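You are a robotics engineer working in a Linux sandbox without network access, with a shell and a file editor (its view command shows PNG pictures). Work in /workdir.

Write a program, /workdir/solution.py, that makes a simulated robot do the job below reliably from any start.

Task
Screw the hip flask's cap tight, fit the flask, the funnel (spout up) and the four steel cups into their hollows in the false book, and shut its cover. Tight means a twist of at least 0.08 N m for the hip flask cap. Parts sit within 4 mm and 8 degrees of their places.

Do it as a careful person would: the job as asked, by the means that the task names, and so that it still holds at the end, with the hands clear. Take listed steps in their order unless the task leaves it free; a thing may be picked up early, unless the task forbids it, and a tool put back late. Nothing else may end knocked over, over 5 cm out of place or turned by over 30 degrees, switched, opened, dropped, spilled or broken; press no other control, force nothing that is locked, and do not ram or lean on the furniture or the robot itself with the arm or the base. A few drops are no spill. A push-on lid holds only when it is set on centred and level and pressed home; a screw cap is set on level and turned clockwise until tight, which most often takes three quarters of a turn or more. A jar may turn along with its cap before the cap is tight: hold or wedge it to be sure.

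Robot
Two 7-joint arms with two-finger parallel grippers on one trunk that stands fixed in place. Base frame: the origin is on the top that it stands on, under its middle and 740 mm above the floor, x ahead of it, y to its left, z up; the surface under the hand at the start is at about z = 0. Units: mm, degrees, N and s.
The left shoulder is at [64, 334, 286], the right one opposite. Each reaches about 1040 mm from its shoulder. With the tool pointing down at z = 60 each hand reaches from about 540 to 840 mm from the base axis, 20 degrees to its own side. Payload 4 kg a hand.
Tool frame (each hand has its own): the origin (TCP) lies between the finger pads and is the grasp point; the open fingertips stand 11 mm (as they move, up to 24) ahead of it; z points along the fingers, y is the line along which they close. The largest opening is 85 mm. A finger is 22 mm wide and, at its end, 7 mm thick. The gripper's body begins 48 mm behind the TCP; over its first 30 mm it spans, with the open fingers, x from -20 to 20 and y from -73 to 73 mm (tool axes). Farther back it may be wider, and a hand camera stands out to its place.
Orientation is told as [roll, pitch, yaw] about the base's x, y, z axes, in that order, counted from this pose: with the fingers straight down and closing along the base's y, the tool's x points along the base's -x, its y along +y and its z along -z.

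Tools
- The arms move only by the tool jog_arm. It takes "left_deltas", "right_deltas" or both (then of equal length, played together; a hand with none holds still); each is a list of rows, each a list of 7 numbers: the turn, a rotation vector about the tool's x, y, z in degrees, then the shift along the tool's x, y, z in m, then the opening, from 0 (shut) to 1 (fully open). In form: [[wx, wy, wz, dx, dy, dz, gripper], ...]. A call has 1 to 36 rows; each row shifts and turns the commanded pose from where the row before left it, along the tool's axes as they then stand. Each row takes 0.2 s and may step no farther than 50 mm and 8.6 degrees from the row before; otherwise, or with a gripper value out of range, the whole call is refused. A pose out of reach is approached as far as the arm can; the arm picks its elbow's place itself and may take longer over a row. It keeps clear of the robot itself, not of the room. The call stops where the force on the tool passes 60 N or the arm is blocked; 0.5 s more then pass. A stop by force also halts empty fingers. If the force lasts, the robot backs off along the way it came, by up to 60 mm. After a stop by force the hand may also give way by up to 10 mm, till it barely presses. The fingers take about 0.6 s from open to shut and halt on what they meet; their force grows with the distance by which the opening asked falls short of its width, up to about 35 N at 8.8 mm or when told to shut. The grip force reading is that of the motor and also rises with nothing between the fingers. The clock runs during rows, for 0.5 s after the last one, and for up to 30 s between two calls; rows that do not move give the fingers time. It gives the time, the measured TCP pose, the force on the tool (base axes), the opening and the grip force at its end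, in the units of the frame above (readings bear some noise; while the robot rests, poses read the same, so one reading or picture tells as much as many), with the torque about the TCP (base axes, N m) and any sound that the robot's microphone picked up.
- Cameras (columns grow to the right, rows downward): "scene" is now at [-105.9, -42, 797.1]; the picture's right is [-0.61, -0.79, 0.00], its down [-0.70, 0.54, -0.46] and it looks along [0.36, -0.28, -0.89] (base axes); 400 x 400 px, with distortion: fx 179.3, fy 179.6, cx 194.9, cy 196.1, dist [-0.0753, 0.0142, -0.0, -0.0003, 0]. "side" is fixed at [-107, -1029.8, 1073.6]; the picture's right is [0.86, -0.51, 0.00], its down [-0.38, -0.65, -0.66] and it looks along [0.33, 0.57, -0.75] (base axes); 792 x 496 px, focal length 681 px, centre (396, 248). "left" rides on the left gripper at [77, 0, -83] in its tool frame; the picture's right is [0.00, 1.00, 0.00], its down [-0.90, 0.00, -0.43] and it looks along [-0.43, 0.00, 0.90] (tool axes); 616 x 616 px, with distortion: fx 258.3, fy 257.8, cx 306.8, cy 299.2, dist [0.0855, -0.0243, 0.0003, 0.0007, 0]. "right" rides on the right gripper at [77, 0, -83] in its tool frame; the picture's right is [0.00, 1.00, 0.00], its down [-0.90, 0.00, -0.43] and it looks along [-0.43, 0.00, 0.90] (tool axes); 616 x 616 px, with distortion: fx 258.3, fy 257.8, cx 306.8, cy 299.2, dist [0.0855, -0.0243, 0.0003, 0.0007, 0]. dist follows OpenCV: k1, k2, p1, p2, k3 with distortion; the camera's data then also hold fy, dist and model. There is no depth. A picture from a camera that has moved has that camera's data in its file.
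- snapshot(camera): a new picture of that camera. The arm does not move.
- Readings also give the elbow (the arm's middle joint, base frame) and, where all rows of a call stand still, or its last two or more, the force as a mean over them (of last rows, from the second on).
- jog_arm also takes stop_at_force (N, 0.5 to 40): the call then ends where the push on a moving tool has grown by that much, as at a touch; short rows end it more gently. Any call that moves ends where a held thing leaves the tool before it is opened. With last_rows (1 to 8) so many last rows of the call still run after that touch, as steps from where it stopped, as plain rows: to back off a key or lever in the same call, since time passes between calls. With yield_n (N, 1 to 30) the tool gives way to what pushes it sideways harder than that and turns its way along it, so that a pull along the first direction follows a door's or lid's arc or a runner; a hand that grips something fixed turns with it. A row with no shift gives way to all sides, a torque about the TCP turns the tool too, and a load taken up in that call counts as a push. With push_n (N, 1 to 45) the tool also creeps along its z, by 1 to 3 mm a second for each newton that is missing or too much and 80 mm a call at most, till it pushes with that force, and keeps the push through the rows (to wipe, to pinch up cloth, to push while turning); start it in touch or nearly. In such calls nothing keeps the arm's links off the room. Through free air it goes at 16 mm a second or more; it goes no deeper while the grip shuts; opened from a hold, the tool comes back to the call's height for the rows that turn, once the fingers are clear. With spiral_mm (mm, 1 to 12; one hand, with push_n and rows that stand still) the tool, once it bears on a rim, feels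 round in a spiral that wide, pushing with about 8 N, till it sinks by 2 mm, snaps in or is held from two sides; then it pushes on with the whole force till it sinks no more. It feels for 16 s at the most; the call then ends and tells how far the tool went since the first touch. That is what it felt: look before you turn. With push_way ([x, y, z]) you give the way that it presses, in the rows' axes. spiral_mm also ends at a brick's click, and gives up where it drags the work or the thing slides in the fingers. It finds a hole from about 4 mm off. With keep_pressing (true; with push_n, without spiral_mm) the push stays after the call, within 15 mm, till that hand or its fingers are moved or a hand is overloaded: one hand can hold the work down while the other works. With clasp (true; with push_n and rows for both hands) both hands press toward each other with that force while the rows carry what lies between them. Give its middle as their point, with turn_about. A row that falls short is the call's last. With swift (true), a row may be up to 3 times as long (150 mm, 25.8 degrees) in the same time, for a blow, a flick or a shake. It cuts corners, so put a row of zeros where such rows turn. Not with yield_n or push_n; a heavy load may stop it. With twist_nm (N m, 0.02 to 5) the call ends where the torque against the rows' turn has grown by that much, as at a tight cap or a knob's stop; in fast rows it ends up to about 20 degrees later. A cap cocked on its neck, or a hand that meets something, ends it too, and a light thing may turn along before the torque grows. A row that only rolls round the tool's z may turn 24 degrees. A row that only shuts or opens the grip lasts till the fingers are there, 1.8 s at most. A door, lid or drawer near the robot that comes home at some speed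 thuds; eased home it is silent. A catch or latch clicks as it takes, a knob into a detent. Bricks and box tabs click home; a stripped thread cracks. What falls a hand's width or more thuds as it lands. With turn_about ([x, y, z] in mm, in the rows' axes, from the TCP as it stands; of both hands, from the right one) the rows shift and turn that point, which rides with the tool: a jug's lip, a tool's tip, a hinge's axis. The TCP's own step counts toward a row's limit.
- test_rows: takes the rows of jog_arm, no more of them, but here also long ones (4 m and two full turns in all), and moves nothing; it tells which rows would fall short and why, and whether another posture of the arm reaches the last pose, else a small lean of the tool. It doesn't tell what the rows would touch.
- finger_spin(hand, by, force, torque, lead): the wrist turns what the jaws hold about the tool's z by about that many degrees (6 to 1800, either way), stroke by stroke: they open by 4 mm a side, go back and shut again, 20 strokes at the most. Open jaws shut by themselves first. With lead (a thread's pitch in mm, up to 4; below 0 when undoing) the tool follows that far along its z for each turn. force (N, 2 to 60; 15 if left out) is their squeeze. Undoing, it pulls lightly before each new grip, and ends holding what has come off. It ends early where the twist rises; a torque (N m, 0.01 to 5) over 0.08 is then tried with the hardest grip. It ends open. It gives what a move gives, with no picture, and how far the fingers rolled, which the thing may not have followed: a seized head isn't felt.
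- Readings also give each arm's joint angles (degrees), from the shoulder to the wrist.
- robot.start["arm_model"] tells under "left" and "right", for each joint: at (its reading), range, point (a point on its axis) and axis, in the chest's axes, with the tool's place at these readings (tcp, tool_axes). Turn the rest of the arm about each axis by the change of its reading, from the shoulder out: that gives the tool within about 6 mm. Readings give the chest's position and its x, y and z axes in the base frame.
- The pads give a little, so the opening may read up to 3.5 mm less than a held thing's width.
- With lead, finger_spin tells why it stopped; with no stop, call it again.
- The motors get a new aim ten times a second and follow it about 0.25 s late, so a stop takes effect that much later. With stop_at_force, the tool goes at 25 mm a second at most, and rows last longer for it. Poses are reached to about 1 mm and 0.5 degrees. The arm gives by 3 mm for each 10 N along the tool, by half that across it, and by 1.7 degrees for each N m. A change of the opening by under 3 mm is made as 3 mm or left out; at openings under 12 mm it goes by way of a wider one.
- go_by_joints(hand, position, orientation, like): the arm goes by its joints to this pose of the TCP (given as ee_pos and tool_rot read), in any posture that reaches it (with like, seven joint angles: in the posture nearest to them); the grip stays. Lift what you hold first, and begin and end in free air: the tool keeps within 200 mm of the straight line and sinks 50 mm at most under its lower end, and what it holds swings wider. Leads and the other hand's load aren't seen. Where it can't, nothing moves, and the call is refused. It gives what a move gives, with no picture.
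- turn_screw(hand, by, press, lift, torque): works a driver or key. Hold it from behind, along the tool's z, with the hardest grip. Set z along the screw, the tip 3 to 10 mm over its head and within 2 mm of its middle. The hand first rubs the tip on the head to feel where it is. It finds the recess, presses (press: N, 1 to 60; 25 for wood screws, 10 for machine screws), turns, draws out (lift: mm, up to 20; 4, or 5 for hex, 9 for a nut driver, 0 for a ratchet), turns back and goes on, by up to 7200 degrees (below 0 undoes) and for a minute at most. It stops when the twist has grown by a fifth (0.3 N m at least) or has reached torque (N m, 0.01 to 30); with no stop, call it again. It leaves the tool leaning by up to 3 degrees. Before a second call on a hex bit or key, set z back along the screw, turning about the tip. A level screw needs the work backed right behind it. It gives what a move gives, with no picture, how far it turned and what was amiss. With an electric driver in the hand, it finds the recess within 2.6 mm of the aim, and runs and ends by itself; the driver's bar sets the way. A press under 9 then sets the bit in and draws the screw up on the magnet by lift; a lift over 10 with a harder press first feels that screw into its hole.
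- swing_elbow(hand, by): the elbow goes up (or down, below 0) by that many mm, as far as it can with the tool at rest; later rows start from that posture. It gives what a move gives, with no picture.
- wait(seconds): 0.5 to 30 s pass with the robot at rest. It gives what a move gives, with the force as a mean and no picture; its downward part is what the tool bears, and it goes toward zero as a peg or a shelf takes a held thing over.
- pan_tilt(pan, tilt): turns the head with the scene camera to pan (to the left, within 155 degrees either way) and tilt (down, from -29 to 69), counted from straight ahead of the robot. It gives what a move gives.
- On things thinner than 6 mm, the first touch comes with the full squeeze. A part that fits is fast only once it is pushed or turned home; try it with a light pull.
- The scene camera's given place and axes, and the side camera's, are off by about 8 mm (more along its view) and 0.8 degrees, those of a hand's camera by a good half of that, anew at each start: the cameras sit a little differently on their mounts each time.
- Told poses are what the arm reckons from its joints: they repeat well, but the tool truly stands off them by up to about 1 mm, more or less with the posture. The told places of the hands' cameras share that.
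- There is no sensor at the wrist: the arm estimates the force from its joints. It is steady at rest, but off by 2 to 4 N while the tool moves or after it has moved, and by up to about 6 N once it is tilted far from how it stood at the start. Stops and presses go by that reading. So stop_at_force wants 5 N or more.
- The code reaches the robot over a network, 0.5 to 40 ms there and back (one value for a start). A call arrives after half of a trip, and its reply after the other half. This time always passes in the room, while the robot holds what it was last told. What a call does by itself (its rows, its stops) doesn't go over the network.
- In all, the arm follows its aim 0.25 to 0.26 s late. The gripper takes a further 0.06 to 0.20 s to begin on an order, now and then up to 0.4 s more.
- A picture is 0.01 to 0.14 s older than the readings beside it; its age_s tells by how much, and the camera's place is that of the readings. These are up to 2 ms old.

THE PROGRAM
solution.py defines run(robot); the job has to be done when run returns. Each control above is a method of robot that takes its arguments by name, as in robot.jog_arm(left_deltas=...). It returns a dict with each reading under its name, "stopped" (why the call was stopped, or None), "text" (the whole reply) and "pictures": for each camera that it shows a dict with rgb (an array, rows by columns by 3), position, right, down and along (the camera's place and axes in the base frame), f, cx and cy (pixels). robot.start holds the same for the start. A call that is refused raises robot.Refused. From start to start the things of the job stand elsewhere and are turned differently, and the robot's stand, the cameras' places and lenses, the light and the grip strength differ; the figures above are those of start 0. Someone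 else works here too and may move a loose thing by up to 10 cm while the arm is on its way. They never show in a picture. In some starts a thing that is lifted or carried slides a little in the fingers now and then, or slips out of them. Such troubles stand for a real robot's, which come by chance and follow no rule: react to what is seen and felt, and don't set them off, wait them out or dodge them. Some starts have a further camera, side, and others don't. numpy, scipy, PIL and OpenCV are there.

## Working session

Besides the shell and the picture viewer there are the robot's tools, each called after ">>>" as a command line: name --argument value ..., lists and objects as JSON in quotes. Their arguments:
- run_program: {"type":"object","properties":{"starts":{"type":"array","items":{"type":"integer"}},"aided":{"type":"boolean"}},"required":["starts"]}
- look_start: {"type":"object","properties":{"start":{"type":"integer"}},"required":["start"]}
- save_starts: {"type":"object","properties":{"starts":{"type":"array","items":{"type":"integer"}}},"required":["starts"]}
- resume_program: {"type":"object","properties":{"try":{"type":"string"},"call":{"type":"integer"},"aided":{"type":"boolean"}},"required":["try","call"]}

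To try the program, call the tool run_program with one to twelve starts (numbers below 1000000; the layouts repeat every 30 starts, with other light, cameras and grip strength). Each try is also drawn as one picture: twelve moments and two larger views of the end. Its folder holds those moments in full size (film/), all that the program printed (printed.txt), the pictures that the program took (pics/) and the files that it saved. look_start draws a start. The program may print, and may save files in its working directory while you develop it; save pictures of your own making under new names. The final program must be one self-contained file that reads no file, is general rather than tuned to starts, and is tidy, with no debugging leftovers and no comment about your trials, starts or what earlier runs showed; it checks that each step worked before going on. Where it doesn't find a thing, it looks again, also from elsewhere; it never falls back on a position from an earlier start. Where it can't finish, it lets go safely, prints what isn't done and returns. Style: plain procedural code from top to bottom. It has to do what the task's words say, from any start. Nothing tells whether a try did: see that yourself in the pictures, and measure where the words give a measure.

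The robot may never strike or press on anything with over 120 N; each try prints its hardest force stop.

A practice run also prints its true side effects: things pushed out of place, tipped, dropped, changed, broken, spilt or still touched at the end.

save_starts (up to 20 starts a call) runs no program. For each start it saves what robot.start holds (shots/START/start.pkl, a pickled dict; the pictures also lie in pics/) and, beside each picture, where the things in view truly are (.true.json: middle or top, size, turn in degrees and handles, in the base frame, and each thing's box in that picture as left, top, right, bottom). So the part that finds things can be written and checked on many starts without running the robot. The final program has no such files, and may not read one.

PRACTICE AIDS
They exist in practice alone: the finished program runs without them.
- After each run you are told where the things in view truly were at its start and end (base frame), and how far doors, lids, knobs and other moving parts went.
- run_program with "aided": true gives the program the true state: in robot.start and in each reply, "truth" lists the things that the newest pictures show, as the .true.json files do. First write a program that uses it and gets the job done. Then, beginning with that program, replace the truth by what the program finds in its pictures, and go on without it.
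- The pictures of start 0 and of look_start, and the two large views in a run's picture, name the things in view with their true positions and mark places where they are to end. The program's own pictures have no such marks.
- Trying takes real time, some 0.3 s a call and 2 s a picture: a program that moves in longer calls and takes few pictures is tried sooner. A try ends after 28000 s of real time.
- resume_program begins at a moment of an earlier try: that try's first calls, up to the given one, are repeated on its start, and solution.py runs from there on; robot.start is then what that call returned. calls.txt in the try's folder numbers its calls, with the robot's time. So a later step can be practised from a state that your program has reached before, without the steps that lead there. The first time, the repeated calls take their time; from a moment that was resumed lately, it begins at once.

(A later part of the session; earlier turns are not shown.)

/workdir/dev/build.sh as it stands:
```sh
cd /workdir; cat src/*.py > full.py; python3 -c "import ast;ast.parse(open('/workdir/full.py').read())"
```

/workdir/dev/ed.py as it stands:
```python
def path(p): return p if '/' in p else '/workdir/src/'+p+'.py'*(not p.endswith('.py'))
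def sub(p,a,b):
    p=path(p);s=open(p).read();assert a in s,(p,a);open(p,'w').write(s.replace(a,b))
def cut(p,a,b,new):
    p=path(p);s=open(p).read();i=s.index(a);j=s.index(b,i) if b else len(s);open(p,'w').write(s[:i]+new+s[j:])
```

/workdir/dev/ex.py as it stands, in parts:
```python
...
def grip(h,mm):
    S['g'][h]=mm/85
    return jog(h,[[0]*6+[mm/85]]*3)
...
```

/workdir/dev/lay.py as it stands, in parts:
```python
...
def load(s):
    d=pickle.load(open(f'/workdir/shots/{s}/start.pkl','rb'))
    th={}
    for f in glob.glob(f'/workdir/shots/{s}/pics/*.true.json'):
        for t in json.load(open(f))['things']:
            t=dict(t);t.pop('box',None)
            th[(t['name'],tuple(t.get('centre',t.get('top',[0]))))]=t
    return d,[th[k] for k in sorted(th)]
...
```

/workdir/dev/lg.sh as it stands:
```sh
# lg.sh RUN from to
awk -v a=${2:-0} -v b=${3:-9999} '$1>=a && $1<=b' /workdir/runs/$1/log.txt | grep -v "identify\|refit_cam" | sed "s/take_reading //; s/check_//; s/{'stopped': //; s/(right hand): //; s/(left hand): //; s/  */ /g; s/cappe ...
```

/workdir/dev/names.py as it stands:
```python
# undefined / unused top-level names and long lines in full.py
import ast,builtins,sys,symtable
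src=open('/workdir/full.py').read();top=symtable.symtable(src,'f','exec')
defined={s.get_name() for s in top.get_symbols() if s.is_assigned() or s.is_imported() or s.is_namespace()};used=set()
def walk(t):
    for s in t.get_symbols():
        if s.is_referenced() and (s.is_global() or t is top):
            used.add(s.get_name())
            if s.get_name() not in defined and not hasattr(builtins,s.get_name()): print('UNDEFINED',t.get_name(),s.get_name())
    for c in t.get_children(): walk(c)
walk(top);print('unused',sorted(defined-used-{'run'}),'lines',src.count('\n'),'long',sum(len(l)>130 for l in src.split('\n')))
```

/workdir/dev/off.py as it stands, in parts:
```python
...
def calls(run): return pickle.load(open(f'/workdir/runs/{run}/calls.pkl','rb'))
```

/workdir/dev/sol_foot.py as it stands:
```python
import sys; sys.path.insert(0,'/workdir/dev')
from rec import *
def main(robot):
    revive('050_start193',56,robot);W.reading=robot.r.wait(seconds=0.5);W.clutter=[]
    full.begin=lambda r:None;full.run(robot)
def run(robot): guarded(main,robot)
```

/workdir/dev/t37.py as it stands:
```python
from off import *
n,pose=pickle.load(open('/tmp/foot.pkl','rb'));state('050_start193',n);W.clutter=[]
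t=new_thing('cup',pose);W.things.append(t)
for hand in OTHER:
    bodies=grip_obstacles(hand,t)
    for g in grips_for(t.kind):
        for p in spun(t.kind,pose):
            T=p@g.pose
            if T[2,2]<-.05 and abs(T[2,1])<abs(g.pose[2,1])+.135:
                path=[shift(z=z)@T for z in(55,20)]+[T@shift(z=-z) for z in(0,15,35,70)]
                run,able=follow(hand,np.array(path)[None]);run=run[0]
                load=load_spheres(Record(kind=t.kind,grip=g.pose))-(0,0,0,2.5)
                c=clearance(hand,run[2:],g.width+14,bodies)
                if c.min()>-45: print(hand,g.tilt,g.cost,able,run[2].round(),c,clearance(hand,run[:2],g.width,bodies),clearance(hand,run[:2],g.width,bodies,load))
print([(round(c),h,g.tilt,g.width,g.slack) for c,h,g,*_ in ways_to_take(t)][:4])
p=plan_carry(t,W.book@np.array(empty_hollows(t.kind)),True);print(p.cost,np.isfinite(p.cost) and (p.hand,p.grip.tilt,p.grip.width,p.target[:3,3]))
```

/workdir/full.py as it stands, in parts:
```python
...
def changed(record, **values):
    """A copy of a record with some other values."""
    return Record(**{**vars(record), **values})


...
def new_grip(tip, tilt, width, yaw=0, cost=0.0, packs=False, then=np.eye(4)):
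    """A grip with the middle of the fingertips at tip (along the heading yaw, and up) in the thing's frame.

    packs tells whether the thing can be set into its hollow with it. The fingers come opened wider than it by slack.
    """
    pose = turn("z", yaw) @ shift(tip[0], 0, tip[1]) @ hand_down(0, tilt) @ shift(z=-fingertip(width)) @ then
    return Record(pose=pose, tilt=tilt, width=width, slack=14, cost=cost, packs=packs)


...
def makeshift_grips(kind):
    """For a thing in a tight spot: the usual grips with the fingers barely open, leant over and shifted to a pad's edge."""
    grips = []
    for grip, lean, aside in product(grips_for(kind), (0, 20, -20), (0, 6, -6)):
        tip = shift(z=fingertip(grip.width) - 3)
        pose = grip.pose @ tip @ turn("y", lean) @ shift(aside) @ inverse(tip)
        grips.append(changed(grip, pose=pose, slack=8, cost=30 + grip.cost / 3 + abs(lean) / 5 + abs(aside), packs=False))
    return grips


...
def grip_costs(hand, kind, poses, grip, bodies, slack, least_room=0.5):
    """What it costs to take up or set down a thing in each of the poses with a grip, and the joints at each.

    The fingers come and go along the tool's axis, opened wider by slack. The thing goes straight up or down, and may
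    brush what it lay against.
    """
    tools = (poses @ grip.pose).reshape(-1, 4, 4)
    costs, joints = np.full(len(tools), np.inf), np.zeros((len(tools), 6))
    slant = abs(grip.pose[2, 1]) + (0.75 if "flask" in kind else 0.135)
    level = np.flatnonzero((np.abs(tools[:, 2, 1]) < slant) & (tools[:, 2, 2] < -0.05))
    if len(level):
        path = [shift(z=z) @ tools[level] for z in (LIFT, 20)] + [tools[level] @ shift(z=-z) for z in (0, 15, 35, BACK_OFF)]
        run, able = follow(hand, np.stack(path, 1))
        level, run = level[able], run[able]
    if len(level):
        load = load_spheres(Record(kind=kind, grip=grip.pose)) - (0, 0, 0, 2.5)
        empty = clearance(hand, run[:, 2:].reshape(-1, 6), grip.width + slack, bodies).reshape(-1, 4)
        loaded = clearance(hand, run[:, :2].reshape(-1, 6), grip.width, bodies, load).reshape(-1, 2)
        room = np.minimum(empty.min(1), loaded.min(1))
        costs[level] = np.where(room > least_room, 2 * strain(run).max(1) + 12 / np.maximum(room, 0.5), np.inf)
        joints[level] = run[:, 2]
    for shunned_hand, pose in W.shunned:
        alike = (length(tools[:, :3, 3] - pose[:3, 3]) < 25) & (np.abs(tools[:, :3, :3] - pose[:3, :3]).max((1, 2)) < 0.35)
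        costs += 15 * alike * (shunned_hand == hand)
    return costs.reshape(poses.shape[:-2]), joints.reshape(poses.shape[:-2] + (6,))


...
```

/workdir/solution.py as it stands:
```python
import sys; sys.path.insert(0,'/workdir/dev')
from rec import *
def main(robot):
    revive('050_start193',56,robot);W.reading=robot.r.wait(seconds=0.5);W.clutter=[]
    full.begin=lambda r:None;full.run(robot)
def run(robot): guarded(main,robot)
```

View /workdir/runs/051_start193/film.png

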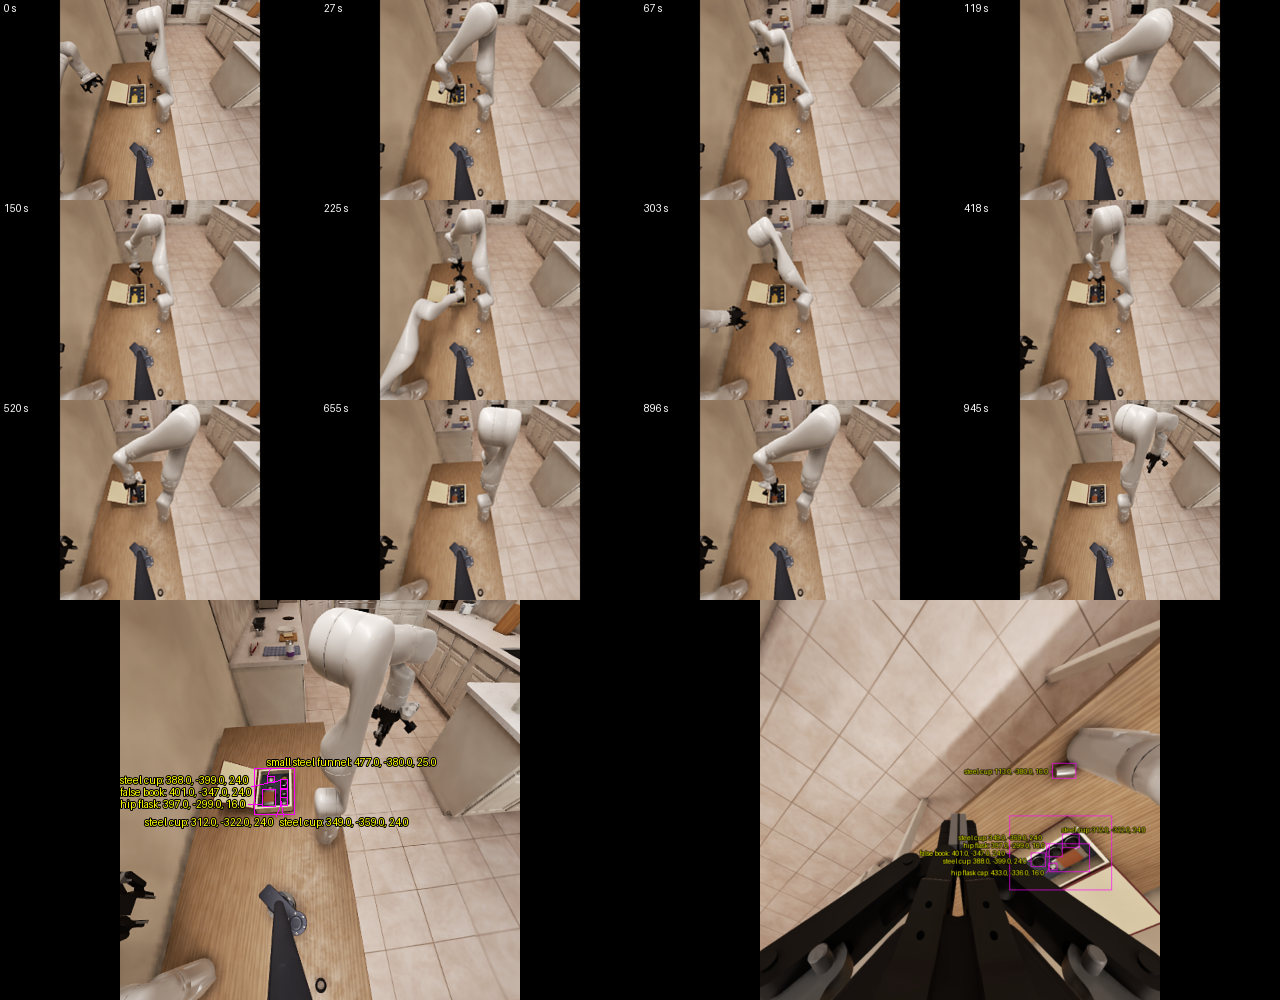

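```bash
cd /workdir/dev && python3 - <<'EOF'
import pickle,numpy as np
C=pickle.load(open('/workdir/runs/051_start193/calls.pkl','rb'))
for n,name,o,h in C:
    if 544<o['time']<556 or 585<o['time']<595 or 655<o['time']<667:
        cup=[(t['centre'],t['yaw'],t['tilt']) for t in o.get('truth') or [] if t['name']=='steel cup' and t['centre'][0]<200]
        print(n,name,o['time'],o['right_ee_pos'],o['right_tool_rot'],o['right_wrist_force'],o['right_width'],cup,{k:str(v)[:200] for k,v in o.items() if not k.startswith(('left','right','chest','head','time','truth')) and v})
EOF
```

```text
13 jog_arm 544.4 [195.4, -472.1, 173.3] [0.0, 20.0, 40.3] [0.7, 0.7, -0.1] 0.0 [([105.0, -394.0, 16.0], 18.0, 82)] {}
19 jog_arm 548.4 [109.1, -400.6, 102.9] [0.0, -44.9, 120.2] [0.4, -2.6, -1.6] 0.0 [([105.0, -394.0, 16.0], 18.0, 82)] {}
20 jog_arm 551.7 [109.0, -400.7, 56.6] [0.1, -44.9, 120.1] [0.9, -0.8, -1.5] 0.0 [([104.0, -393.0, 16.0], 18.0, 82)] {'stopped': "stopped in row 14 (right hand): the force on the tool changed by as much as was asked; the commanded pose now lies on the row's line, as far along as the tool got", 'stopped in row 14 (right hand)': "the force on the tool changed by as much as was asked; the commanded pose now lies on the row's line, as far along as the tool got"}
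21 jog_arm 554.2 [133.6, -414.4, 50.5] [0.1, -44.9, 120.1] [0.4, -2.0, -2.4] 0.0 [([110.0, -388.0, 16.0], 15.0, 79)] {}
22 jog_arm 555.7 [132.2, -414.2, 103.2] [0.1, -44.8, 120.1] [-0.9, -1.0, -2.4] 0.0 [([108.0, -385.0, 16.0], 17.0, 82)] {}
41 jog_arm 586.0 [120.2, -388.6, 102.6] [-0.3, -43.8, 135.2] [2.4, -1.1, -1.2] 0.0 [([108.0, -385.0, 16.0], 17.0, 82)] {}
42 swing_elbow 587.2 [120.3, -388.7, 103.3] [-0.2, -43.7, 135.3] [1.9, -1.0, -0.7] 0.0 [([108.0, -385.0, 16.0], 17.0, 82)] {}
43 jog_arm 590.5 [121.0, -389.9, 55.5] [-0.2, -43.7, 135.3] [0.7, -1.3, 1.5] 0.0 [([108.0, -385.0, 16.0], 17.0, 82)] {'stopped': "stopped in row 14 (right hand): the force on the tool changed by as much as was asked; the commanded pose now lies on the row's line, as far along as the tool got", 'stopped in row 14 (right hand)': "the force on the tool changed by as much as was asked; the commanded pose now lies on the row's line, as far along as the tool got"}
44 jog_arm 593.0 [140.3, -409.2, 44.7] [-0.2, -43.7, 135.3] [-0.1, -1.3, -0.8] 0.0 [([110.0, -383.0, 16.0], 14.0, 82)] {}
45 jog_arm 594.5 [138.7, -407.5, 102.9] [0.0, -45.1, 135.1] [1.4, -2.1, -1.0] 0.0 [([110.0, -383.0, 16.0], 14.0, 82)] {}
76 jog_arm 655.1 [162.3, -496.2, 170.7] [0.2, -0.1, 39.9] [0.2, 0.8, 0.0] 0.0 [([110.0, -383.0, 16.0], 14.0, 82)] {}
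78 jog_arm 658.7 [122.0, -387.6, 102.6] [1.5, -44.2, 132.5] [1.7, -2.3, -0.7] 0.0 [([110.0, -383.0, 16.0], 14.0, 82)] {}
79 jog_arm 662.0 [121.8, -388.2, 55.6] [1.6, -44.2, 132.4] [1.1, -2.6, 1.5] 0.0 [([109.0, -383.0, 16.0], 14.0, 82)] {'stopped': "stopped in row 14 (right hand): the force on the tool changed by as much as was asked; the commanded pose now lies on the row's line, as far along as the tool got", 'stopped in row 14 (right hand)': "the force on the tool changed by as much as was asked; the commanded pose now lies on the row's line, as far along as the tool got"}
80 jog_arm 664.5 [129.5, -415.1, 47.8] [1.5, -44.2, 132.4] [1.7, -0.8, -0.8] 0.0 [([113.0, -385.0, 16.0], 11.0, 82)] {}
81 jog_arm 666.1 [127.3, -412.4, 102.9] [0.1, -44.9, 134.9] [-0.2, -2.9, -0.9] 0.0 [([113.0, -384.0, 16.0], 11.0, 82)] {}
```

```bash
cd /workdir/dev && sed -i 's/bodies=grip_obstacles(hand,t)$/bodies=grip_obstacles(hand,t,7)/' t37.py && timeout 300 python3 t37.py | grep -v "^right 90 35\|^left" | head -30; sed -n 140,279p ../src/10_geom.py
```

```text
right 105 14 [False] [-58.  35. 155.   4.  12. 178.] [-44.9 -39.3 -31.7 -40.5] [-49.  -44.9] [-49.  -44.9]
right 120 9 [False] [-59.  44. 139.   2.  34. 180.] [ 4.4  2.4  4.9 24.9] [-17.6  -9.7] [-17.6  -9.7]
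right 135 9 [False] [-59.  55. 127.   1.  51. 180.] [15.3 26.8 42.2 60. ] [12.2 12.2] [5.4 5.4]
right -135 9 [ True] [-59.  55. 127.   1.  51.  -0.] [-5.8 26.8 42.2 60. ] [12.2 12.2] [5.4 5.4]
[]
inf False
def hand_spheres(opening):
    """The gripper, its camera and the wrist as rows of x, y, z, radius in the tool frame."""
    half, tip = opening / 2, fingertip(opening)
    knuckle = np.array([45 + 0.4 * half, -60 - 0.62 * half])
    side = [(x, half + 3.6, tip - z, 3.7) for x in (-8, 0, 8) for z in (3.2, 10, 18, 26, 34)]
    side += [(x, half + y, tip - z, r) for x in (-7, 7)
             for y, z, r in ((7.5, 26, 5.5), (7.5, 37, 6.5), (18, 45, 7), (25.5, 51, 7))]
    side += [(x, half + 7.5, tip - 44.5, 7) for x in (-13, 13)]
    side += [(x, half / 2 + 10, tip / 2 - 61, 9) for x in (-11, 11)]
    side += [(x, *(knuckle + share * ([half + 25.5, tip - 51] - knuckle)), 11) for x in (-9, 9) for share in (0, 0.35, 0.7)]
    side += [(x, 27, -88, 20) for x in (-25, 25)] + [(55, 27, -152, 24)]
    middle = [(0, 0, -112, 43), (0, 0, -150, 42), (0, 0, -190, 45), (0, 0, -230, 46), (0, 0, -270, 50),
              (0, 0, -HAND_LENGTH, 58), (82, 0, -95, 21), (55, 0, -105, 16)]
    return np.vstack([side, np.multiply(side, [1, -1, 1, 1]), middle])


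# ---------------------------------------------------------------- obstacles

BERTHS = {"wall": 15, "arm": 12, "trunk": 8, "foot": 12}


def solid(pose, half, corner=0.0, name=""):
    """A box about the pose's origin whose edges along z are rounded; a cylinder is a box that is all corner."""
    return Record(inverse=inverse(pose), half=np.array(half, float), corner=corner, name=name)


def block(pose, x, y, z, corner=0.0, name=""):
    spans = np.array([x, y, z], float)
    return solid(pose @ frame(spans.mean(1)), np.ptp(spans, axis=1) / 2, corner, name)


def rod(a, b, radius, name=""):
    a, b = np.asarray(a, float), np.asarray(b, float)
    return solid(pointing((a + b) / 2, b - a, [0.31, 0.87, 0.38]), (radius, radius, length(b - a) / 2), radius, name)


def distance_to(body, points):
    over = np.abs(points @ body.inverse[:3, :3].T + body.inverse[:3, 3]) - body.half
    x, y, z = over[..., 0] + body.corner, over[..., 1] + body.corner, over[..., 2]
    flat = np.hypot(np.maximum(x, 0), np.maximum(y, 0)) + np.minimum(np.maximum(x, y), 0) - body.corner
    return np.hypot(np.maximum(flat, 0), np.maximum(z, 0)) + np.minimum(np.maximum(flat, z), 0)


def hidden(viewer, points, bodies, margin=0.0):
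    """Which points have one of the bodies, grown by the margin, between them and the viewer."""
    viewer, points = np.broadcast_arrays(viewer, np.atleast_2d(points))
    result = np.zeros(points.shape[:-1], bool)
    for body in bodies:
        start = apply(body.inverse, viewer)
        way = apply(body.inverse, points) - start + 1e-9
        reach = (body.half + margin) / np.abs(way)
        enter, leave = np.max(-start / way - reach, -1).clip(0), np.min(-start / way + reach, -1).clip(None, 1)
        hit = enter < leave
        if body.corner and hit.any():
            shares = np.linspace(enter[hit], leave[hit], 7)[1:-1, :, None]
            hit[hit] = distance_to(body, viewer[hit] + shares * (points[hit] - viewer[hit])).min(0) < margin
        result |= hit
    return result


def cover_frame(angle):
    """The frame of the cover: origin on the hinge, x toward the free edge, z out of the outer face."""
    return W.book @ frame(HINGE) @ turn("y", -np.asarray(angle))


def book_solids():
    if W.book is None:
        return []
    walls = [((-90, -77), (-119, 119)), ((77, 87), (-119, 119)), ((-85, 87), (-119, -110)), ((-85, 87), (110, 119))]
    bodies = [block(W.book, x, y, (0, WALL_TOP), name="book") for x, y in walls]
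    bodies.append(block(W.book, (-90, 90), (-122, 122), (0, 5), name="book"))
    return bodies + [block(cover_frame(W.cover), (0, COVER_WIDTH), (-122, 122), (-3, 3), name="cover")]


def stand_solids():
    """The parts of the robot that never move."""
    bodies = [rod((0, 0, 0), (0, 0, 90), 48, "trunk"), block(np.eye(4), (-110, 78), (-30, 30), (80, 125), 12, "trunk"),
              rod((0, 0, 110), (-170, 0, 760), 24, "trunk"), solid(frame(W.head), (110, 110, 90), 110, "head")]
    for shoulder in W.shoulder.values():
        bodies += [rod(shoulder * [1, 1, 0], shoulder, 48, "foot"), rod(shoulder - 100 * UP, shoulder + 55 * UP, 70, "foot")]
    return bodies


def arm_solids(hand, joints=None):
    """An arm in a posture, or else as it now stands."""
    pose, elbow = tool_pose(hand), np.array(W.reading[hand + "_elbow"])
    if joints is not None:
        pose, elbow = forward(hand, joints), elbow_frame(hand, joints)[:3, 3]
    wrist, half = apply(pose, (0, 0, -HAND_LENGTH)), W.reading[hand + "_width"] / 2
    return [rod(W.shoulder[hand], elbow, 62, "arm"), rod(elbow, wrist, 58, "arm"),
            solid(frame(elbow), (70, 70, 60), 70, "arm"), solid(frame(wrist), (62, 62, 58), 62, "arm"),
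            block(pose, (-46, 46), (-46, 46), (-HAND_LENGTH, -63), 46, "arm"),
            block(pose, (30, 78), (-50, 50), (-190, -132), 20, "arm"), block(pose, (30, 100), (-16, 16), (-120, -75), 0, "arm"),
            block(pose, (-20, 20), (-58 - 0.36 * half, 58 + 0.36 * half), (-100, -15), 0, "arm"),
            block(pose, (-11, 11), (-half - 12, half + 12), (-20, fingertip(2 * half)), 0, "arm")]


def obstacles(hand, without=(), other_arm=True):
    """All that the hand has to keep clear of, but for the things named."""
    bodies = book_solids() + stand_solids() + W.walls + W.clutter
    if W.book is not None:
        # The insert round the flask's hollow and its notches. The fingertips may touch down on it.
        spans = [*product([(-77, 77)], [(-110, -91), (6, 110)]), *product([(-77, -59), (1, 77)], [(-110, -60), (-24, 110)])]
        bodies += [block(W.book, x, y, (0, INSERT_TOP - 2.5), name="insert") for x, y in spans + [((24, 77), (-60, -24))]]
    if other_arm:
        bodies += arm_solids(OTHER[hand])
    for thing in W.things:
        if thing is not W.held[hand] and thing not in without:
            bodies += thing_solids(thing)
    return bodies


def gaps(centres, radii, bodies):
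    """For each set of spheres, the least distance to the bodies, less the berth that each sort of body is given."""
    least = np.full(centres.shape[:-2], 60.0)
    middle = (centres.min(-2) + centres.max(-2)) / 2
    extent = np.max(length(centres - middle[..., None, :]) + radii, -1)
    for body in bodies:
        berth = BERTHS.get(body.name, 0)
        near = distance_to(body, middle) - extent - berth < least
        if near.any():
            least[near] = np.minimum(least[near], np.min(distance_to(body, centres[near]) - radii, -1) - berth)
    return least


def clearance(hand, joints, opening, bodies, load=None):
    """How far the arm, in each of the postures, stays from the bodies. Touching the table counts as a clash too."""
    if len(joints) > 2000:
        return np.concatenate([clearance(hand, half, opening, bodies, load) for half in np.array_split(joints, 2)])
    pose, elbow = forward(hand, joints), elbow_frame(hand, joints)[:, None, :3, 3]
    spheres = hand_spheres(opening) if load is None else np.vstack([hand_spheres(opening), load])
    centres = apply(pose, spheres[:, :3])
    over_table = np.min(centres[..., 2] - spheres[:, 3] * np.where(spheres[:, 3] > 6, 1.15, 1), -1)
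    least = np.minimum(gaps(centres, spheres[:, 3], bodies), np.where(over_table < 1.2, over_table - 1.2, 60))
    shares = np.linspace(0, 0.8, 5)[:, None]
    links = np.concatenate([elbow + shares * (apply(pose, [(0, 0, -HAND_LENGTH)]) - elbow),
                            elbow + shares[1:4] * (W.shoulder[hand] - elbow)], 1)
    return np.minimum(least, gaps(links, 70.0, [body for body in bodies if body.name not in ("foot", "unseen")]))
```

```bash
cd /workdir/dev && python3 - <<'EOF'
from ed import *
sub('70_carry.py',"""The fingers come opened wider than it by slack.
    \"\"\"""","""The fingers come opened wider than it by slack,
    and the sine of the angle by which they may close off level is slant.
    \"\"\"""")
sub('70_carry.py',"slack=14, cost=cost, packs=packs)","slack=14, slant=0.135, cost=cost, packs=packs)")
sub('70_carry.py',"grips.append(changed(grip, pose=pose, slack=8, cost=30 + grip.cost / 3 + abs(lean) / 5 + abs(aside), packs=False))",
"""cost = 30 + grip.cost / 3 + abs(lean) / 5 + abs(aside)
        grips.append(changed(grip, pose=pose, slack=8, slant=0.55, cost=cost, packs=False))""")
sub('70_carry.py','(0.75 if "flask" in kind else 0.135)','(0.75 if "flask" in kind else grip.slant)')
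sub('70_carry.py',"the usual grips with the fingers barely open, leant over and shifted to a pad's edge.","the usual grips with the fingers barely open, leant any way and shifted to a pad's edge.")
EOF
sh build.sh; grep -n "Record(pose\|Record(kind" ../full.py; time python3 t37.py | tail -2; time python3 t38.py 050_start193 049_start176 050_start190
```

```text
820:    return Record(kind=kind, pose=pose, views=list(views), grip=None, first_grip=None, slides=0, hollow=hollow)
1591:    return Record(pose=pose, tilt=tilt, width=width, slack=14, slant=0.135, cost=cost, packs=packs)
1684:        load = load_spheres(Record(kind=kind, grip=grip.pose)) - (0, 0, 0, 2.5)
[(42, 'right', -135, 33, 8), (44, 'right', 135, 33, 8), (50, 'right', 120, 33, 8)]
74.61874559938462 ('right', -135, 33, array([ 579.4, -559.4,   13.6]))
foot   GDGGGDDDGGD GGGGGGDDDGG GGGGGDDDDGG 
trunk  D-G--DD-G-G GGG-GDG--DD GDG--GGD--G 
book   GGGGGDDGGGG GGGGGGDGGGG GGGGGGDGGGG 
wall   GGGGG-GGGDD GDGGGGGGGGD GGGGGGGDGDD 
real	0m9.094s
user	0m9.221s
sys	0m0.057s

real	3m58.102s
user	3m58.153s
sys	0m0.100s
```

```bash
cd /workdir && cp dev/sol_foot.py solution.py && grep -n "slant" full.py
```

```text
1588:    and the sine of the angle by which they may close off level is slant.
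1591:    return Record(pose=pose, tilt=tilt, width=width, slack=14, slant=0.135, cost=cost, packs=packs)
1660:        grips.append(changed(grip, pose=pose, slack=8, slant=0.55, cost=cost, packs=False))
1677:    slant = abs(grip.pose[2, 1]) + (0.75 if "flask" in kind else grip.slant)
1678:    level = np.flatnonzero((np.abs(tools[:, 2, 1]) < slant) & (tools[:, 2, 2] < -0.05))
```

>>> resume_program --try "050_start193" --call 298 --aided true

```text
start 193: the program ran to its end; ended at 666 s after 93 calls; force stops 0; side effects: none; picture: runs/052_start193/film.png
truly, at the start (base frame, mm): false book middle [402.0, -346.0, 24.0], turned -136.0 degrees; hip flask middle [525.0, -493.0, 53.0], turned -19.0 degrees; small steel funnel middle [320.0, -638.0, 19.0], turned 92.0 degrees; steel cup middle [260.0, -515.0, 18.0], turned -74.0 degrees; steel cup middle [375.0, -532.0, 18.0], turned -71.0 degrees; steel cup middle [225.0, -412.0, 18.0], turned 61.0 degrees; steel cup middle [8.0, -211.0, 18.0], turned -160.0 degrees; hip flask cap middle [460.0, -727.0, 8.0], turned -176.0 degrees; book cover middle [522.0, -228.0, 94.0], turned to 150.0 degrees (shut 0.0, open 150.0)
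truly, at the end (base frame, mm): false book middle [400.0, -348.0, 24.0], turned -136.0 degrees; hip flask middle [396.0, -300.0, 16.0], turned 44.0 degrees; small steel funnel middle [475.0, -382.0, 25.0], turned 166.0 degrees; steel cup middle [348.0, -360.0, 24.0], turned -44.0 degrees; steel cup middle [386.0, -400.0, 24.0], turned -71.0 degrees; steel cup middle [311.0, -322.0, 24.0], turned 32.0 degrees; hip flask cap middle [431.0, -337.0, 16.0], turned 44.0 degrees
truly, parts that move: book cover turns from 0 (shut) to 150 (open) degrees: 150 at the start, -0 to 150 on the way, -0 at the end
The job is done.
real 141 sim 666.2 MB 260
```

```bash
cd /workdir/dev && sh lg.sh 052_start193 0 9999 200 | grep -v go_by | head -50; python3 - <<'EOF'
import pickle,numpy as np
C=pickle.load(open('/workdir/runs/052_start193/calls.pkl','rb'))
for n,name,o,h in C[::-1]:
    cups=[(t['centre'],t['tilt']) for t in o.get('truth') or [] if t['name']=='steel cup']
    if len(cups)==4: print(o['time'],cups);break
EOF
```

```text
537.1 find_things missing [] pics 4 (9s)
537.1 PLAN cup [ 112 -409 13] right tilt -135 w33 cost 75 cover 150 final False to [ 579 -559 13] (7s)
550.1 resting cup [0.66, 0.66] err[-0.1 -1.2 -0. ] tilt 82/82 
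554.3 take right cup tilt -135 w 34.6
556.0 held 0.48 w32.4 [-0.5 0.7 -0.1 -0.3] err[ 2.3 -2.2 3.5] tilt 82/84 pic5 
556.0 detour 3 [-42. 30.6 140.2 -4.4 44.8 24.9] [ -6.3 48.4 87.8 -45.7 53.8 -32.8] MB 201
560.7 held 0.53 w32.4 [-0.3 -0.2 0.2 -0.7] err[1.2 3. 3.5] tilt 82/85 pic6 
563.2 held 0.45 w32.4 [-0.5 0.1 0.1 -0.4] err[0.7 3.1 3.2] tilt 83/85 pic7 
565.4 right [571.6, -564.3, 34.6] 'row 8 FORCE'} 
569.0 resting cup [0.58, 0.58] err[-0.7 -0.3 -0. ] tilt 82/82 
569.0 set_down right [ 579 -559 13] (15s)
569.0 PLAN cup [ 579 -562 13] right tilt -15 w37 cost 9 cover 150 final True to [ 424 -436 6] 
576.5 swing_elbow right -> 578.8
578.8 resting cup [0.69, 0.66] err[-0.4 0.3 -0. ] tilt 82/82 
584.0 take right cup tilt -15 w 36.0
585.7 held 0.61 w36.0 [ 1. 0. 0.5 -1.4] err[0.2 0.2 0.1] tilt 81/82 pic10 
591.4 swing_elbow right -> 592.8
592.8 held 0.62 w36.0 [0.1 0.4 0.1 0.1] err[ 0.1 -0.8 0.7] tilt 2/1 pic11 
595.3 held 0.51 w36.0 [-0.1 0.5 0.3 -0.1] err[-0.9 -0.6 0.2] tilt 0/1 pic12 
600.3 right [427.7, -438.7, 54.1] 'row 6 FORCE'} 
603.8 sits_in_hollow cup n1 0.49 0.52 True 
603.8 set_down right [ 424 -436 6] (23s)
619.6 sits_in_hollow cup n3 0.48 0.45 True 
619.6 sits_in_hollow cup n3 0.54 0.42 True 
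619.6 sits_in_hollow funnel n3 0.49 0.40 True 
619.6 sits_in_hollow cup n3 0.53 0.45 True 
619.6 sits_in_hollow G n3 0.56 0.45 True 
619.6 sits_in_hollow cup n3 0.50 0.42 True 
628.4 swing_elbow right -> 629.6
634.5 swing_elbow right -> 636.0
647.9 right [270.4, -293.9, 85.3] {'heard': 'click'} 
651.2 cover_angle 0.0 0.87 
651.2 swing_cover None 3.5 (26s)
658.6 right [357.1, -388.9, 74.4] 'row 13 FORCE'} 
659.9 press_cover 50.2 (7s)
659.9 back_off 
659.9 back_off 
651.2 [([348.0, -360.0, 24.0], 0), ([386.0, -400.0, 24.0], 0), ([311.0, -322.0, 24.0], 0), ([424.0, -438.0, 24.0], 0)]
```

```bash
cd /workdir && (cd dev && python3 names.py) ; cp full.py solution.py && cp full.py dev/full_053.py; awk 'length>130' solution.py | wc -l
```

```text
unused [] lines 2524 long 0
0
```

>>> run_program --starts '[199,200,201,202,203,204,205,206,207,208,209,210]'

```text
start 199: the program ran to its end; ended at 614 s after 387 calls; force stops 0; side effects: none; picture: runs/053_start199/film.png
truly, at the start (base frame, mm): false book middle [381.0, -234.0, 24.0], turned 173.0 degrees; hip flask middle [152.0, -365.0, 53.0], turned 83.0 degrees; small steel funnel middle [226.0, -414.0, 19.0], turned 13.0 degrees; steel cup middle [298.0, -449.0, 18.0], turned -3.0 degrees; steel cup middle [479.0, -560.0, 18.0], turned 36.0 degrees; steel cup middle [-12.0, -267.0, 18.0], turned -29.0 degrees; steel cup middle [163.0, -98.0, 18.0], turned -147.0 degrees; hip flask cap middle [346.0, -658.0, 8.0], turned 80.0 degrees; book cover middle [548.0, -253.0, 94.0], turned to 150.0 degrees (shut 0.0, open 150.0)
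truly, at the end (base frame, mm): false book middle [378.0, -235.0, 24.0], turned 174.0 degrees; hip flask middle [411.0, -200.0, 16.0], turned -6.0 degrees; small steel funnel middle [401.0, -314.0, 25.0], turned 23.0 degrees; steel cup middle [336.0, -203.0, 24.0], turned -39.0 degrees; steel cup middle [330.0, -258.0, 24.0], turned 30.0 degrees; steel cup middle [324.0, -310.0, 24.0], turned -129.0 degrees; steel cup middle [341.0, -149.0, 24.0], turned -92.0 degrees; hip flask cap middle [406.0, -251.0, 16.0], turned 174.0 degrees
truly, parts that move: book cover turns from 0 (shut) to 150 (open) degrees: 150 at the start, -0 to 150 on the way, -0 at the end
The job is done.

start 200: the program ran to its end; ended at 520 s after 321 calls; force stops 0; side effects: none; picture: runs/053_start200/film.png
truly, at the start (base frame, mm): false book middle [360.0, -342.0, 24.0], turned -136.0 degrees; hip flask middle [427.0, -517.0, 53.0], turned -119.0 degrees; small steel funnel middle [219.0, -532.0, 19.0], turned 97.0 degrees; steel cup middle [423.0, -645.0, 18.0], turned -67.0 degrees; steel cup middle [491.0, -621.0, 18.0], turned -168.0 degrees; steel cup middle [151.0, -451.0, 18.0], turned 168.0 degrees; steel cup middle [151.0, -299.0, 18.0], turned 7.0 degrees; hip flask cap middle [412.0, -713.0, 8.0], turned 74.0 degrees; book cover middle [480.0, -225.0, 94.0], turned to 150.0 degrees (shut 0.0, open 150.0)
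truly, at the end (base frame, mm): false book middle [359.0, -342.0, 24.0], turned -136.0 degrees; hip flask middle [355.0, -295.0, 16.0], turned 44.0 degrees; small steel funnel middle [434.0, -376.0, 25.0], turned 65.0 degrees; steel cup middle [308.0, -354.0, 24.0], turned -82.0 degrees; steel cup middle [346.0, -394.0, 24.0], turned -124.0 degrees; steel cup middle [270.0, -315.0, 24.0], turned -148.0 degrees; steel cup middle [382.0, -433.0, 24.0], turned 52.0 degrees; hip flask cap middle [391.0, -331.0, 16.0], turned 44.0 degrees
truly, parts that move: book cover turns from 0 (shut) to 150 (open) degrees: 150 at the start, -0 to 150 on the way, -0 at the end
The job is done.

start 201: the program ran to its end; ended at 754 s after 456 calls; force stops 0; side effects: none; picture: runs/053_start201/film.png
truly, at the start (base frame, mm): false book middle [273.0, -211.0, 24.0], turned -75.0 degrees; hip flask middle [518.0, -330.0, 53.0], turned 42.0 degrees; small steel funnel middle [379.0, -483.0, 19.0], turned -79.0 degrees; steel cup middle [486.0, -615.0, 18.0], turned 136.0 degrees; steel cup middle [290.0, -607.0, 18.0], turned -53.0 degrees; steel cup middle [273.0, -476.0, 18.0], turned 93.0 degrees; hip flask cap middle [513.0, -502.0, 8.0], turned 13.0 degrees; book cover middle [229.0, -49.0, 94.0], turned to 150.0 degrees (shut 0.0, open 150.0)
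truly, at the end (base frame, mm): false book middle [274.0, -213.0, 24.0], turned -75.0 degrees; hip flask middle [231.0, -194.0, 16.0], turned -75.0 degrees; small steel funnel middle [341.0, -166.0, 25.0], turned -30.0 degrees; steel cup middle [208.0, -278.0, 24.0], turned 161.0 degrees; steel cup middle [312.0, -251.0, 24.0], turned -114.0 degrees; steel cup middle [261.0, -265.0, 24.0], turned 77.0 degrees; hip flask cap middle [280.0, -181.0, 16.0], turned -75.0 degrees
truly, parts that move: book cover turns from 0 (shut) to 150 (open) degrees: 150 at the start, -0 to 150 on the way, -0 at the end
At 360 s: the funnel has slipped out of the fingers.
At 506 s: the cup has slipped out of the fingers.
The job is done.

start 202: the program ran to its end; ended at 559 s after 362 calls; force stops 0; side effects: none; picture: runs/053_start202/film.png
truly, at the start (base frame, mm): false book middle [427.0, -380.0, 24.0], turned -150.0 degrees; hip flask middle [225.0, -531.0, 53.0], turned 125.0 degrees; small steel funnel middle [470.0, -685.0, 19.0], turned 125.0 degrees; steel cup middle [315.0, -582.0, 18.0], turned -158.0 degrees; steel cup middle [548.0, -565.0, 18.0], turned 147.0 degrees; steel cup middle [-27.0, -157.0, 18.0], turned -153.0 degrees; steel cup middle [158.0, -342.0, 18.0], turned -39.0 degrees; hip flask cap middle [311.0, -474.0, 8.0], turned 100.0 degrees; book cover middle [572.0, -295.0, 94.0], turned to 150.0 degrees (shut 0.0, open 150.0)
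truly, at the end (base frame, mm): false book middle [426.0, -381.0, 24.0], turned -149.0 degrees; hip flask middle [433.0, -334.0, 16.0], turned -149.0 degrees; small steel funnel middle [490.0, -432.0, 25.0], turned 125.0 degrees; steel cup middle [372.0, -381.0, 24.0], turned -127.0 degrees; steel cup middle [401.0, -428.0, 24.0], turned 106.0 degrees; steel cup middle [345.0, -335.0, 24.0], turned -3.0 degrees; steel cup middle [427.0, -475.0, 24.0], turned 52.0 degrees; hip flask cap middle [459.0, -378.0, 16.0], turned -149.0 degrees
truly, parts that move: book cover turns from 0 (shut) to 150 (open) degrees: 150 at the start, -0 to 150 on the way, -0 at the end
At 338 s: the funnel did not come to lie between the fingers.
The job is done.

start 203: the program ran to its end; ended at 737 s after 457 calls; force stops 0; side effects: none; picture: runs/053_start203/film.png
truly, at the start (base frame, mm): false book middle [371.0, -274.0, 24.0], turned 49.0 degrees; hip flask middle [526.0, -571.0, 53.0], turned -37.0 degrees; small steel funnel middle [317.0, -606.0, 19.0], turned -110.0 degrees; steel cup middle [482.0, -465.0, 18.0], turned -126.0 degrees; steel cup middle [558.0, -681.0, 18.0], turned -117.0 degrees; steel cup middle [165.0, -266.0, 18.0], turned 114.0 degrees; steel cup middle [197.0, -128.0, 18.0], turned 158.0 degrees; hip flask cap middle [548.0, -528.0, 8.0], turned -102.0 degrees; book cover middle [260.0, -400.0, 94.0], turned to 150.0 degrees (shut 0.0, open 150.0)
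truly, at the end (base frame, mm): false book middle [373.0, -272.0, 24.0], turned 48.0 degrees; hip flask middle [380.0, -319.0, 16.0], turned -131.0 degrees; small steel funnel middle [297.0, -244.0, 25.0], turned -47.0 degrees; steel cup middle [424.0, -256.0, 24.0], turned -47.0 degrees; steel cup middle [343.0, -184.0, 24.0], turned -75.0 degrees; steel cup middle [464.0, -291.0, 24.0], turned 168.0 degrees; steel cup middle [383.0, -219.0, 24.0], turned -154.0 degrees; hip flask cap middle [341.0, -286.0, 16.0], turned -131.0 degrees
truly, parts that move: book cover turns from 0 (shut) to 150 (open) degrees: 150 at the start, -0 to 150 on the way, -0 at the end
At 334 s: the capped flask does not sit in its hollow.
At 532 s: the cup has slipped out of the fingers.
The job is done.

start 204: the program ran to its end; ended at 744 s after 522 calls; force stops 0; side effects: none; picture: runs/053_start204/film.png
truly, at the start (base frame, mm): false book middle [332.0, -419.0, 24.0], turned -60.0 degrees; hip flask middle [433.0, -642.0, 53.0], turned -147.0 degrees; small steel funnel middle [473.0, -467.0, 19.0], turned 174.0 degrees; steel cup middle [575.0, -689.0, 18.0], turned -64.0 degrees; steel cup middle [462.0, -737.0, 18.0], turned 13.0 degrees; steel cup middle [255.0, -201.0, 18.0], turned 105.0 degrees; steel cup middle [136.0, -274.0, 18.0], turned -119.0 degrees; hip flask cap middle [585.0, -598.0, 8.0], turned -171.0 degrees; book cover middle [248.0, -273.0, 94.0], turned to 150.0 degrees (shut 0.0, open 150.0)
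truly, at the end (base frame, mm): false book middle [332.0, -421.0, 24.0], turned -61.0 degrees; hip flask middle [286.0, -412.0, 16.0], turned 119.0 degrees; small steel funnel middle [384.0, -358.0, 25.0], turned -171.0 degrees; steel cup middle [379.0, -447.0, 24.0], turned 55.0 degrees; steel cup middle [332.0, -474.0, 24.0], turned 107.0 degrees; steel cup middle [426.0, -421.0, 24.0], turned 108.0 degrees; steel cup middle [284.0, -500.0, 24.0], turned -150.0 degrees; hip flask cap middle [330.0, -387.0, 16.0], turned 119.0 degrees
truly, parts that move: book cover turns from 0 (shut) to 150 (open) degrees: 150 at the start, -0 to 150 on the way, -0 at the end
At 322 s: the capped flask has slid in the fingers.
At 382 s: the capped flask has slid in the fingers.
At 513 s: the cup did not come to lie between the fingers.
The job is done.

start 205: the program ran to its end; ended at 592 s after 379 calls; force stops 0; side effects: none; picture: runs/053_start205/film.png
truly, at the start (base frame, mm): false book middle [296.0, -274.0, 24.0], turned 142.0 degrees; hip flask middle [579.0, -653.0, 53.0], turned -92.0 degrees; small steel funnel middle [449.0, -497.0, 19.0], turned -142.0 degrees; steel cup middle [443.0, -724.0, 18.0], turned -42.0 degrees; steel cup middle [310.0, -645.0, 18.0], turned -103.0 degrees; steel cup middle [55.0, -225.0, 18.0], turned -12.0 degrees; steel cup middle [122.0, -149.0, 18.0], turned 23.0 degrees; hip flask cap middle [547.0, -550.0, 8.0], turned -52.0 degrees; book cover middle [428.0, -378.0, 94.0], turned to 150.0 degrees (shut 0.0, open 150.0)
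truly, at the end (base frame, mm): false book middle [292.0, -271.0, 24.0], turned 143.0 degrees; hip flask middle [338.0, -259.0, 16.0], turned -36.0 degrees; small steel funnel middle [270.0, -351.0, 25.0], turned -86.0 degrees; steel cup middle [272.0, -221.0, 24.0], turned -102.0 degrees; steel cup middle [239.0, -265.0, 24.0], turned -126.0 degrees; steel cup middle [207.0, -308.0, 24.0], turned -73.0 degrees; steel cup middle [304.0, -178.0, 24.0], turned 15.0 degrees; hip flask cap middle [308.0, -300.0, 16.0], turned -36.0 degrees
truly, parts that move: book cover turns from 0 (shut) to 150 (open) degrees: 150 at the start, -0 to 150 on the way, -0 at the end
The job is done.

start 206: the program ran to its end; ended at 850 s after 470 calls; force stops 0; side effects: none; picture: runs/053_start206/film.png
truly, at the start (base frame, mm): false book middle [386.0, -358.0, 24.0], turned 160.0 degrees; hip flask middle [499.0, -662.0, 53.0], turned 66.0 degrees; small steel funnel middle [288.0, -543.0, 19.0], turned -2.0 degrees; steel cup middle [496.0, -760.0, 18.0], turned -25.0 degrees; steel cup middle [400.0, -728.0, 18.0], turned -115.0 degrees; steel cup middle [149.0, -308.0, 18.0], turned 72.0 degrees; steel cup middle [51.0, -225.0, 18.0], turned -89.0 degrees; hip flask cap middle [114.0, -443.0, 8.0], turned -152.0 degrees; book cover middle [544.0, -416.0, 94.0], turned to 150.0 degrees (shut 0.0, open 150.0)
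truly, at the end (base frame, mm): false book middle [386.0, -359.0, 24.0], turned 160.0 degrees; hip flask middle [427.0, -335.0, 16.0], turned 160.0 degrees; small steel funnel middle [389.0, -441.0, 25.0], turned -6.0 degrees; steel cup middle [334.0, -369.0, 24.0], turned 105.0 degrees; steel cup middle [353.0, -318.0, 24.0], turned 59.0 degrees; steel cup middle [371.0, -268.0, 24.0], turned -8.0 degrees; steel cup middle [316.0, -419.0, 24.0], turned -139.0 degrees; hip flask cap middle [410.0, -383.0, 16.0], turned 160.0 degrees
truly, parts that move: book cover turns from 0 (shut) to 150 (open) degrees: 150 at the start, -0 to 150 on the way, -0 at the end
At 374 s: the capped flask does not sit in its hollow.
At 475 s: the capped flask did not come to lie between the fingers.
At 566 s: the capped flask lay where no hand could grip it.
The job is done.

start 207: the program ran to its end; ended at 629 s after 397 calls; force stops 0; side effects: none; picture: runs/053_start207/film.png
truly, at the start (base frame, mm): false book middle [373.0, -325.0, 24.0], turned -61.0 degrees; hip flask middle [571.0, -615.0, 53.0], turned -54.0 degrees; small steel funnel middle [160.0, -471.0, 19.0], turned -107.0 degrees; steel cup middle [401.0, -724.0, 18.0], turned -136.0 degrees; steel cup middle [477.0, -716.0, 18.0], turned -144.0 degrees; steel cup middle [21.0, -175.0, 18.0], turned -164.0 degrees; steel cup middle [115.0, -196.0, 18.0], turned 72.0 degrees; hip flask cap middle [303.0, -573.0, 8.0], turned -125.0 degrees; book cover middle [291.0, -178.0, 94.0], turned to 150.0 degrees (shut 0.0, open 150.0)
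truly, at the end (base frame, mm): false book middle [373.0, -325.0, 24.0], turned -61.0 degrees; hip flask middle [326.0, -316.0, 16.0], turned 118.0 degrees; small steel funnel middle [425.0, -262.0, 25.0], turned -153.0 degrees; steel cup middle [371.0, -378.0, 24.0], turned -31.0 degrees; steel cup middle [419.0, -352.0, 24.0], turned -39.0 degrees; steel cup middle [325.0, -404.0, 24.0], turned -136.0 degrees; steel cup middle [466.0, -326.0, 24.0], turned 101.0 degrees; hip flask cap middle [370.0, -292.0, 16.0], turned 118.0 degrees
truly, parts that move: book cover turns from 0 (shut) to 150 (open) degrees: 150 at the start, -0 to 150 on the way, -0 at the end
The job is done.

start 208: the program ran to its end; ended at 722 s after 428 calls; force stops 0; side effects: none; picture: runs/053_start208/film.png
truly, at the start (base frame, mm): false book middle [336.0, -378.0, 24.0], turned -178.0 degrees; hip flask middle [91.0, -445.0, 53.0], turned 118.0 degrees; small steel funnel middle [297.0, -608.0, 19.0], turned -148.0 degrees; steel cup middle [446.0, -672.0, 18.0], turned -127.0 degrees; steel cup middle [541.0, -511.0, 18.0], turned -18.0 degrees; steel cup middle [-25.0, -282.0, 18.0], turned -175.0 degrees; steel cup middle [68.0, -159.0, 18.0], turned 34.0 degrees; hip flask cap middle [481.0, -580.0, 8.0], turned -140.0 degrees; book cover middle [504.0, -372.0, 94.0], turned to 150.0 degrees (shut 0.0, open 150.0)
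truly, at the end (base frame, mm): false book middle [336.0, -379.0, 24.0], turned -178.0 degrees; hip flask middle [364.0, -341.0, 16.0], turned -177.0 degrees; small steel funnel middle [369.0, -453.0, 25.0], turned -161.0 degrees; steel cup middle [292.0, -408.0, 24.0], turned 146.0 degrees; steel cup middle [289.0, -354.0, 24.0], turned 59.0 degrees; steel cup middle [286.0, -300.0, 24.0], turned -8.0 degrees; steel cup middle [293.0, -462.0, 24.0], turned 36.0 degrees; hip flask cap middle [366.0, -392.0, 16.0], turned -177.0 degrees
truly, parts that move: book cover turns from 0 (shut) to 150 (open) degrees: 150 at the start, -0 to 150 on the way, -0 at the end
At 155 s: the cap is not where it was.
The job is done.

start 209: the program ran to its end; ended at 632 s after 414 calls; force stops 0; side effects: none; picture: runs/053_start209/film.png
truly, at the start (base frame, mm): false book middle [316.0, -356.0, 24.0], turned 136.0 degrees; hip flask middle [431.0, -742.0, 53.0], turned -129.0 degrees; small steel funnel middle [310.0, -614.0, 19.0], turned -7.0 degrees; steel cup middle [534.0, -738.0, 18.0], turned 146.0 degrees; steel cup middle [408.0, -689.0, 18.0], turned 31.0 degrees; steel cup middle [86.0, -418.0, 18.0], turned 23.0 degrees; steel cup middle [196.0, -264.0, 18.0], turned -133.0 degrees; book cover middle [437.0, -473.0, 94.0], turned to 150.0 degrees (shut 0.0, open 150.0)
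truly, at the end (base frame, mm): false book middle [314.0, -354.0, 24.0], turned 137.0 degrees; hip flask middle [361.0, -347.0, 16.0], turned 137.0 degrees; small steel funnel middle [284.0, -431.0, 25.0], turned 70.0 degrees; steel cup middle [263.0, -343.0, 24.0], turned -88.0 degrees; steel cup middle [300.0, -303.0, 24.0], turned 137.0 degrees; steel cup middle [226.0, -381.0, 24.0], turned 84.0 degrees; steel cup middle [337.0, -264.0, 24.0], turned -117.0 degrees
truly, parts that move: book cover turns from 0 (shut) to 150 (open) degrees: 150 at the start, -0 to 150 on the way, -0 at the end
At 165 s: the cap has slid in the fingers.
At 515 s: the cup has slid in the fingers.
The job is done.

start 210: the program ran to its end; ended at 844 s after 522 calls; force stops 0; side effects: none; picture: runs/053_start210/film.png
truly, at the start (base frame, mm): false book middle [253.0, -363.0, 24.0], turned 132.0 degrees; hip flask middle [402.0, -581.0, 53.0], turned 138.0 degrees; steel cup middle [380.0, -655.0, 18.0], turned -179.0 degrees; steel cup middle [510.0, -587.0, 18.0], turned 32.0 degrees; steel cup middle [32.0, -166.0, 18.0], turned -54.0 degrees; steel cup middle [218.0, -184.0, 18.0], turned -63.0 degrees; hip flask cap middle [452.0, -644.0, 8.0], turned 30.0 degrees; book cover middle [365.0, -488.0, 94.0], turned to 150.0 degrees (shut 0.0, open 150.0)
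truly, at the end (base frame, mm): false book middle [250.0, -359.0, 24.0], turned 132.0 degrees; hip flask middle [298.0, -357.0, 16.0], turned 132.0 degrees; small steel funnel middle [213.0, -432.0, 25.0], turned -173.0 degrees; steel cup middle [281.0, -271.0, 24.0], turned -152.0 degrees; steel cup middle [240.0, -307.0, 24.0], turned -47.0 degrees; steel cup middle [159.0, -377.0, 24.0], turned 31.0 degrees; steel cup middle [200.0, -343.0, 24.0], turned -95.0 degrees; hip flask cap middle [260.0, -391.0, 16.0], turned 132.0 degrees
truly, parts that move: book cover turns from 0 (shut) to 150 (open) degrees: 150 at the start, -0 to 150 on the way, -0 at the end
At 161 s: the flask has slipped out of the fingers.
At 689 s: the cup has slipped out of the fingers.
The job is done.
```

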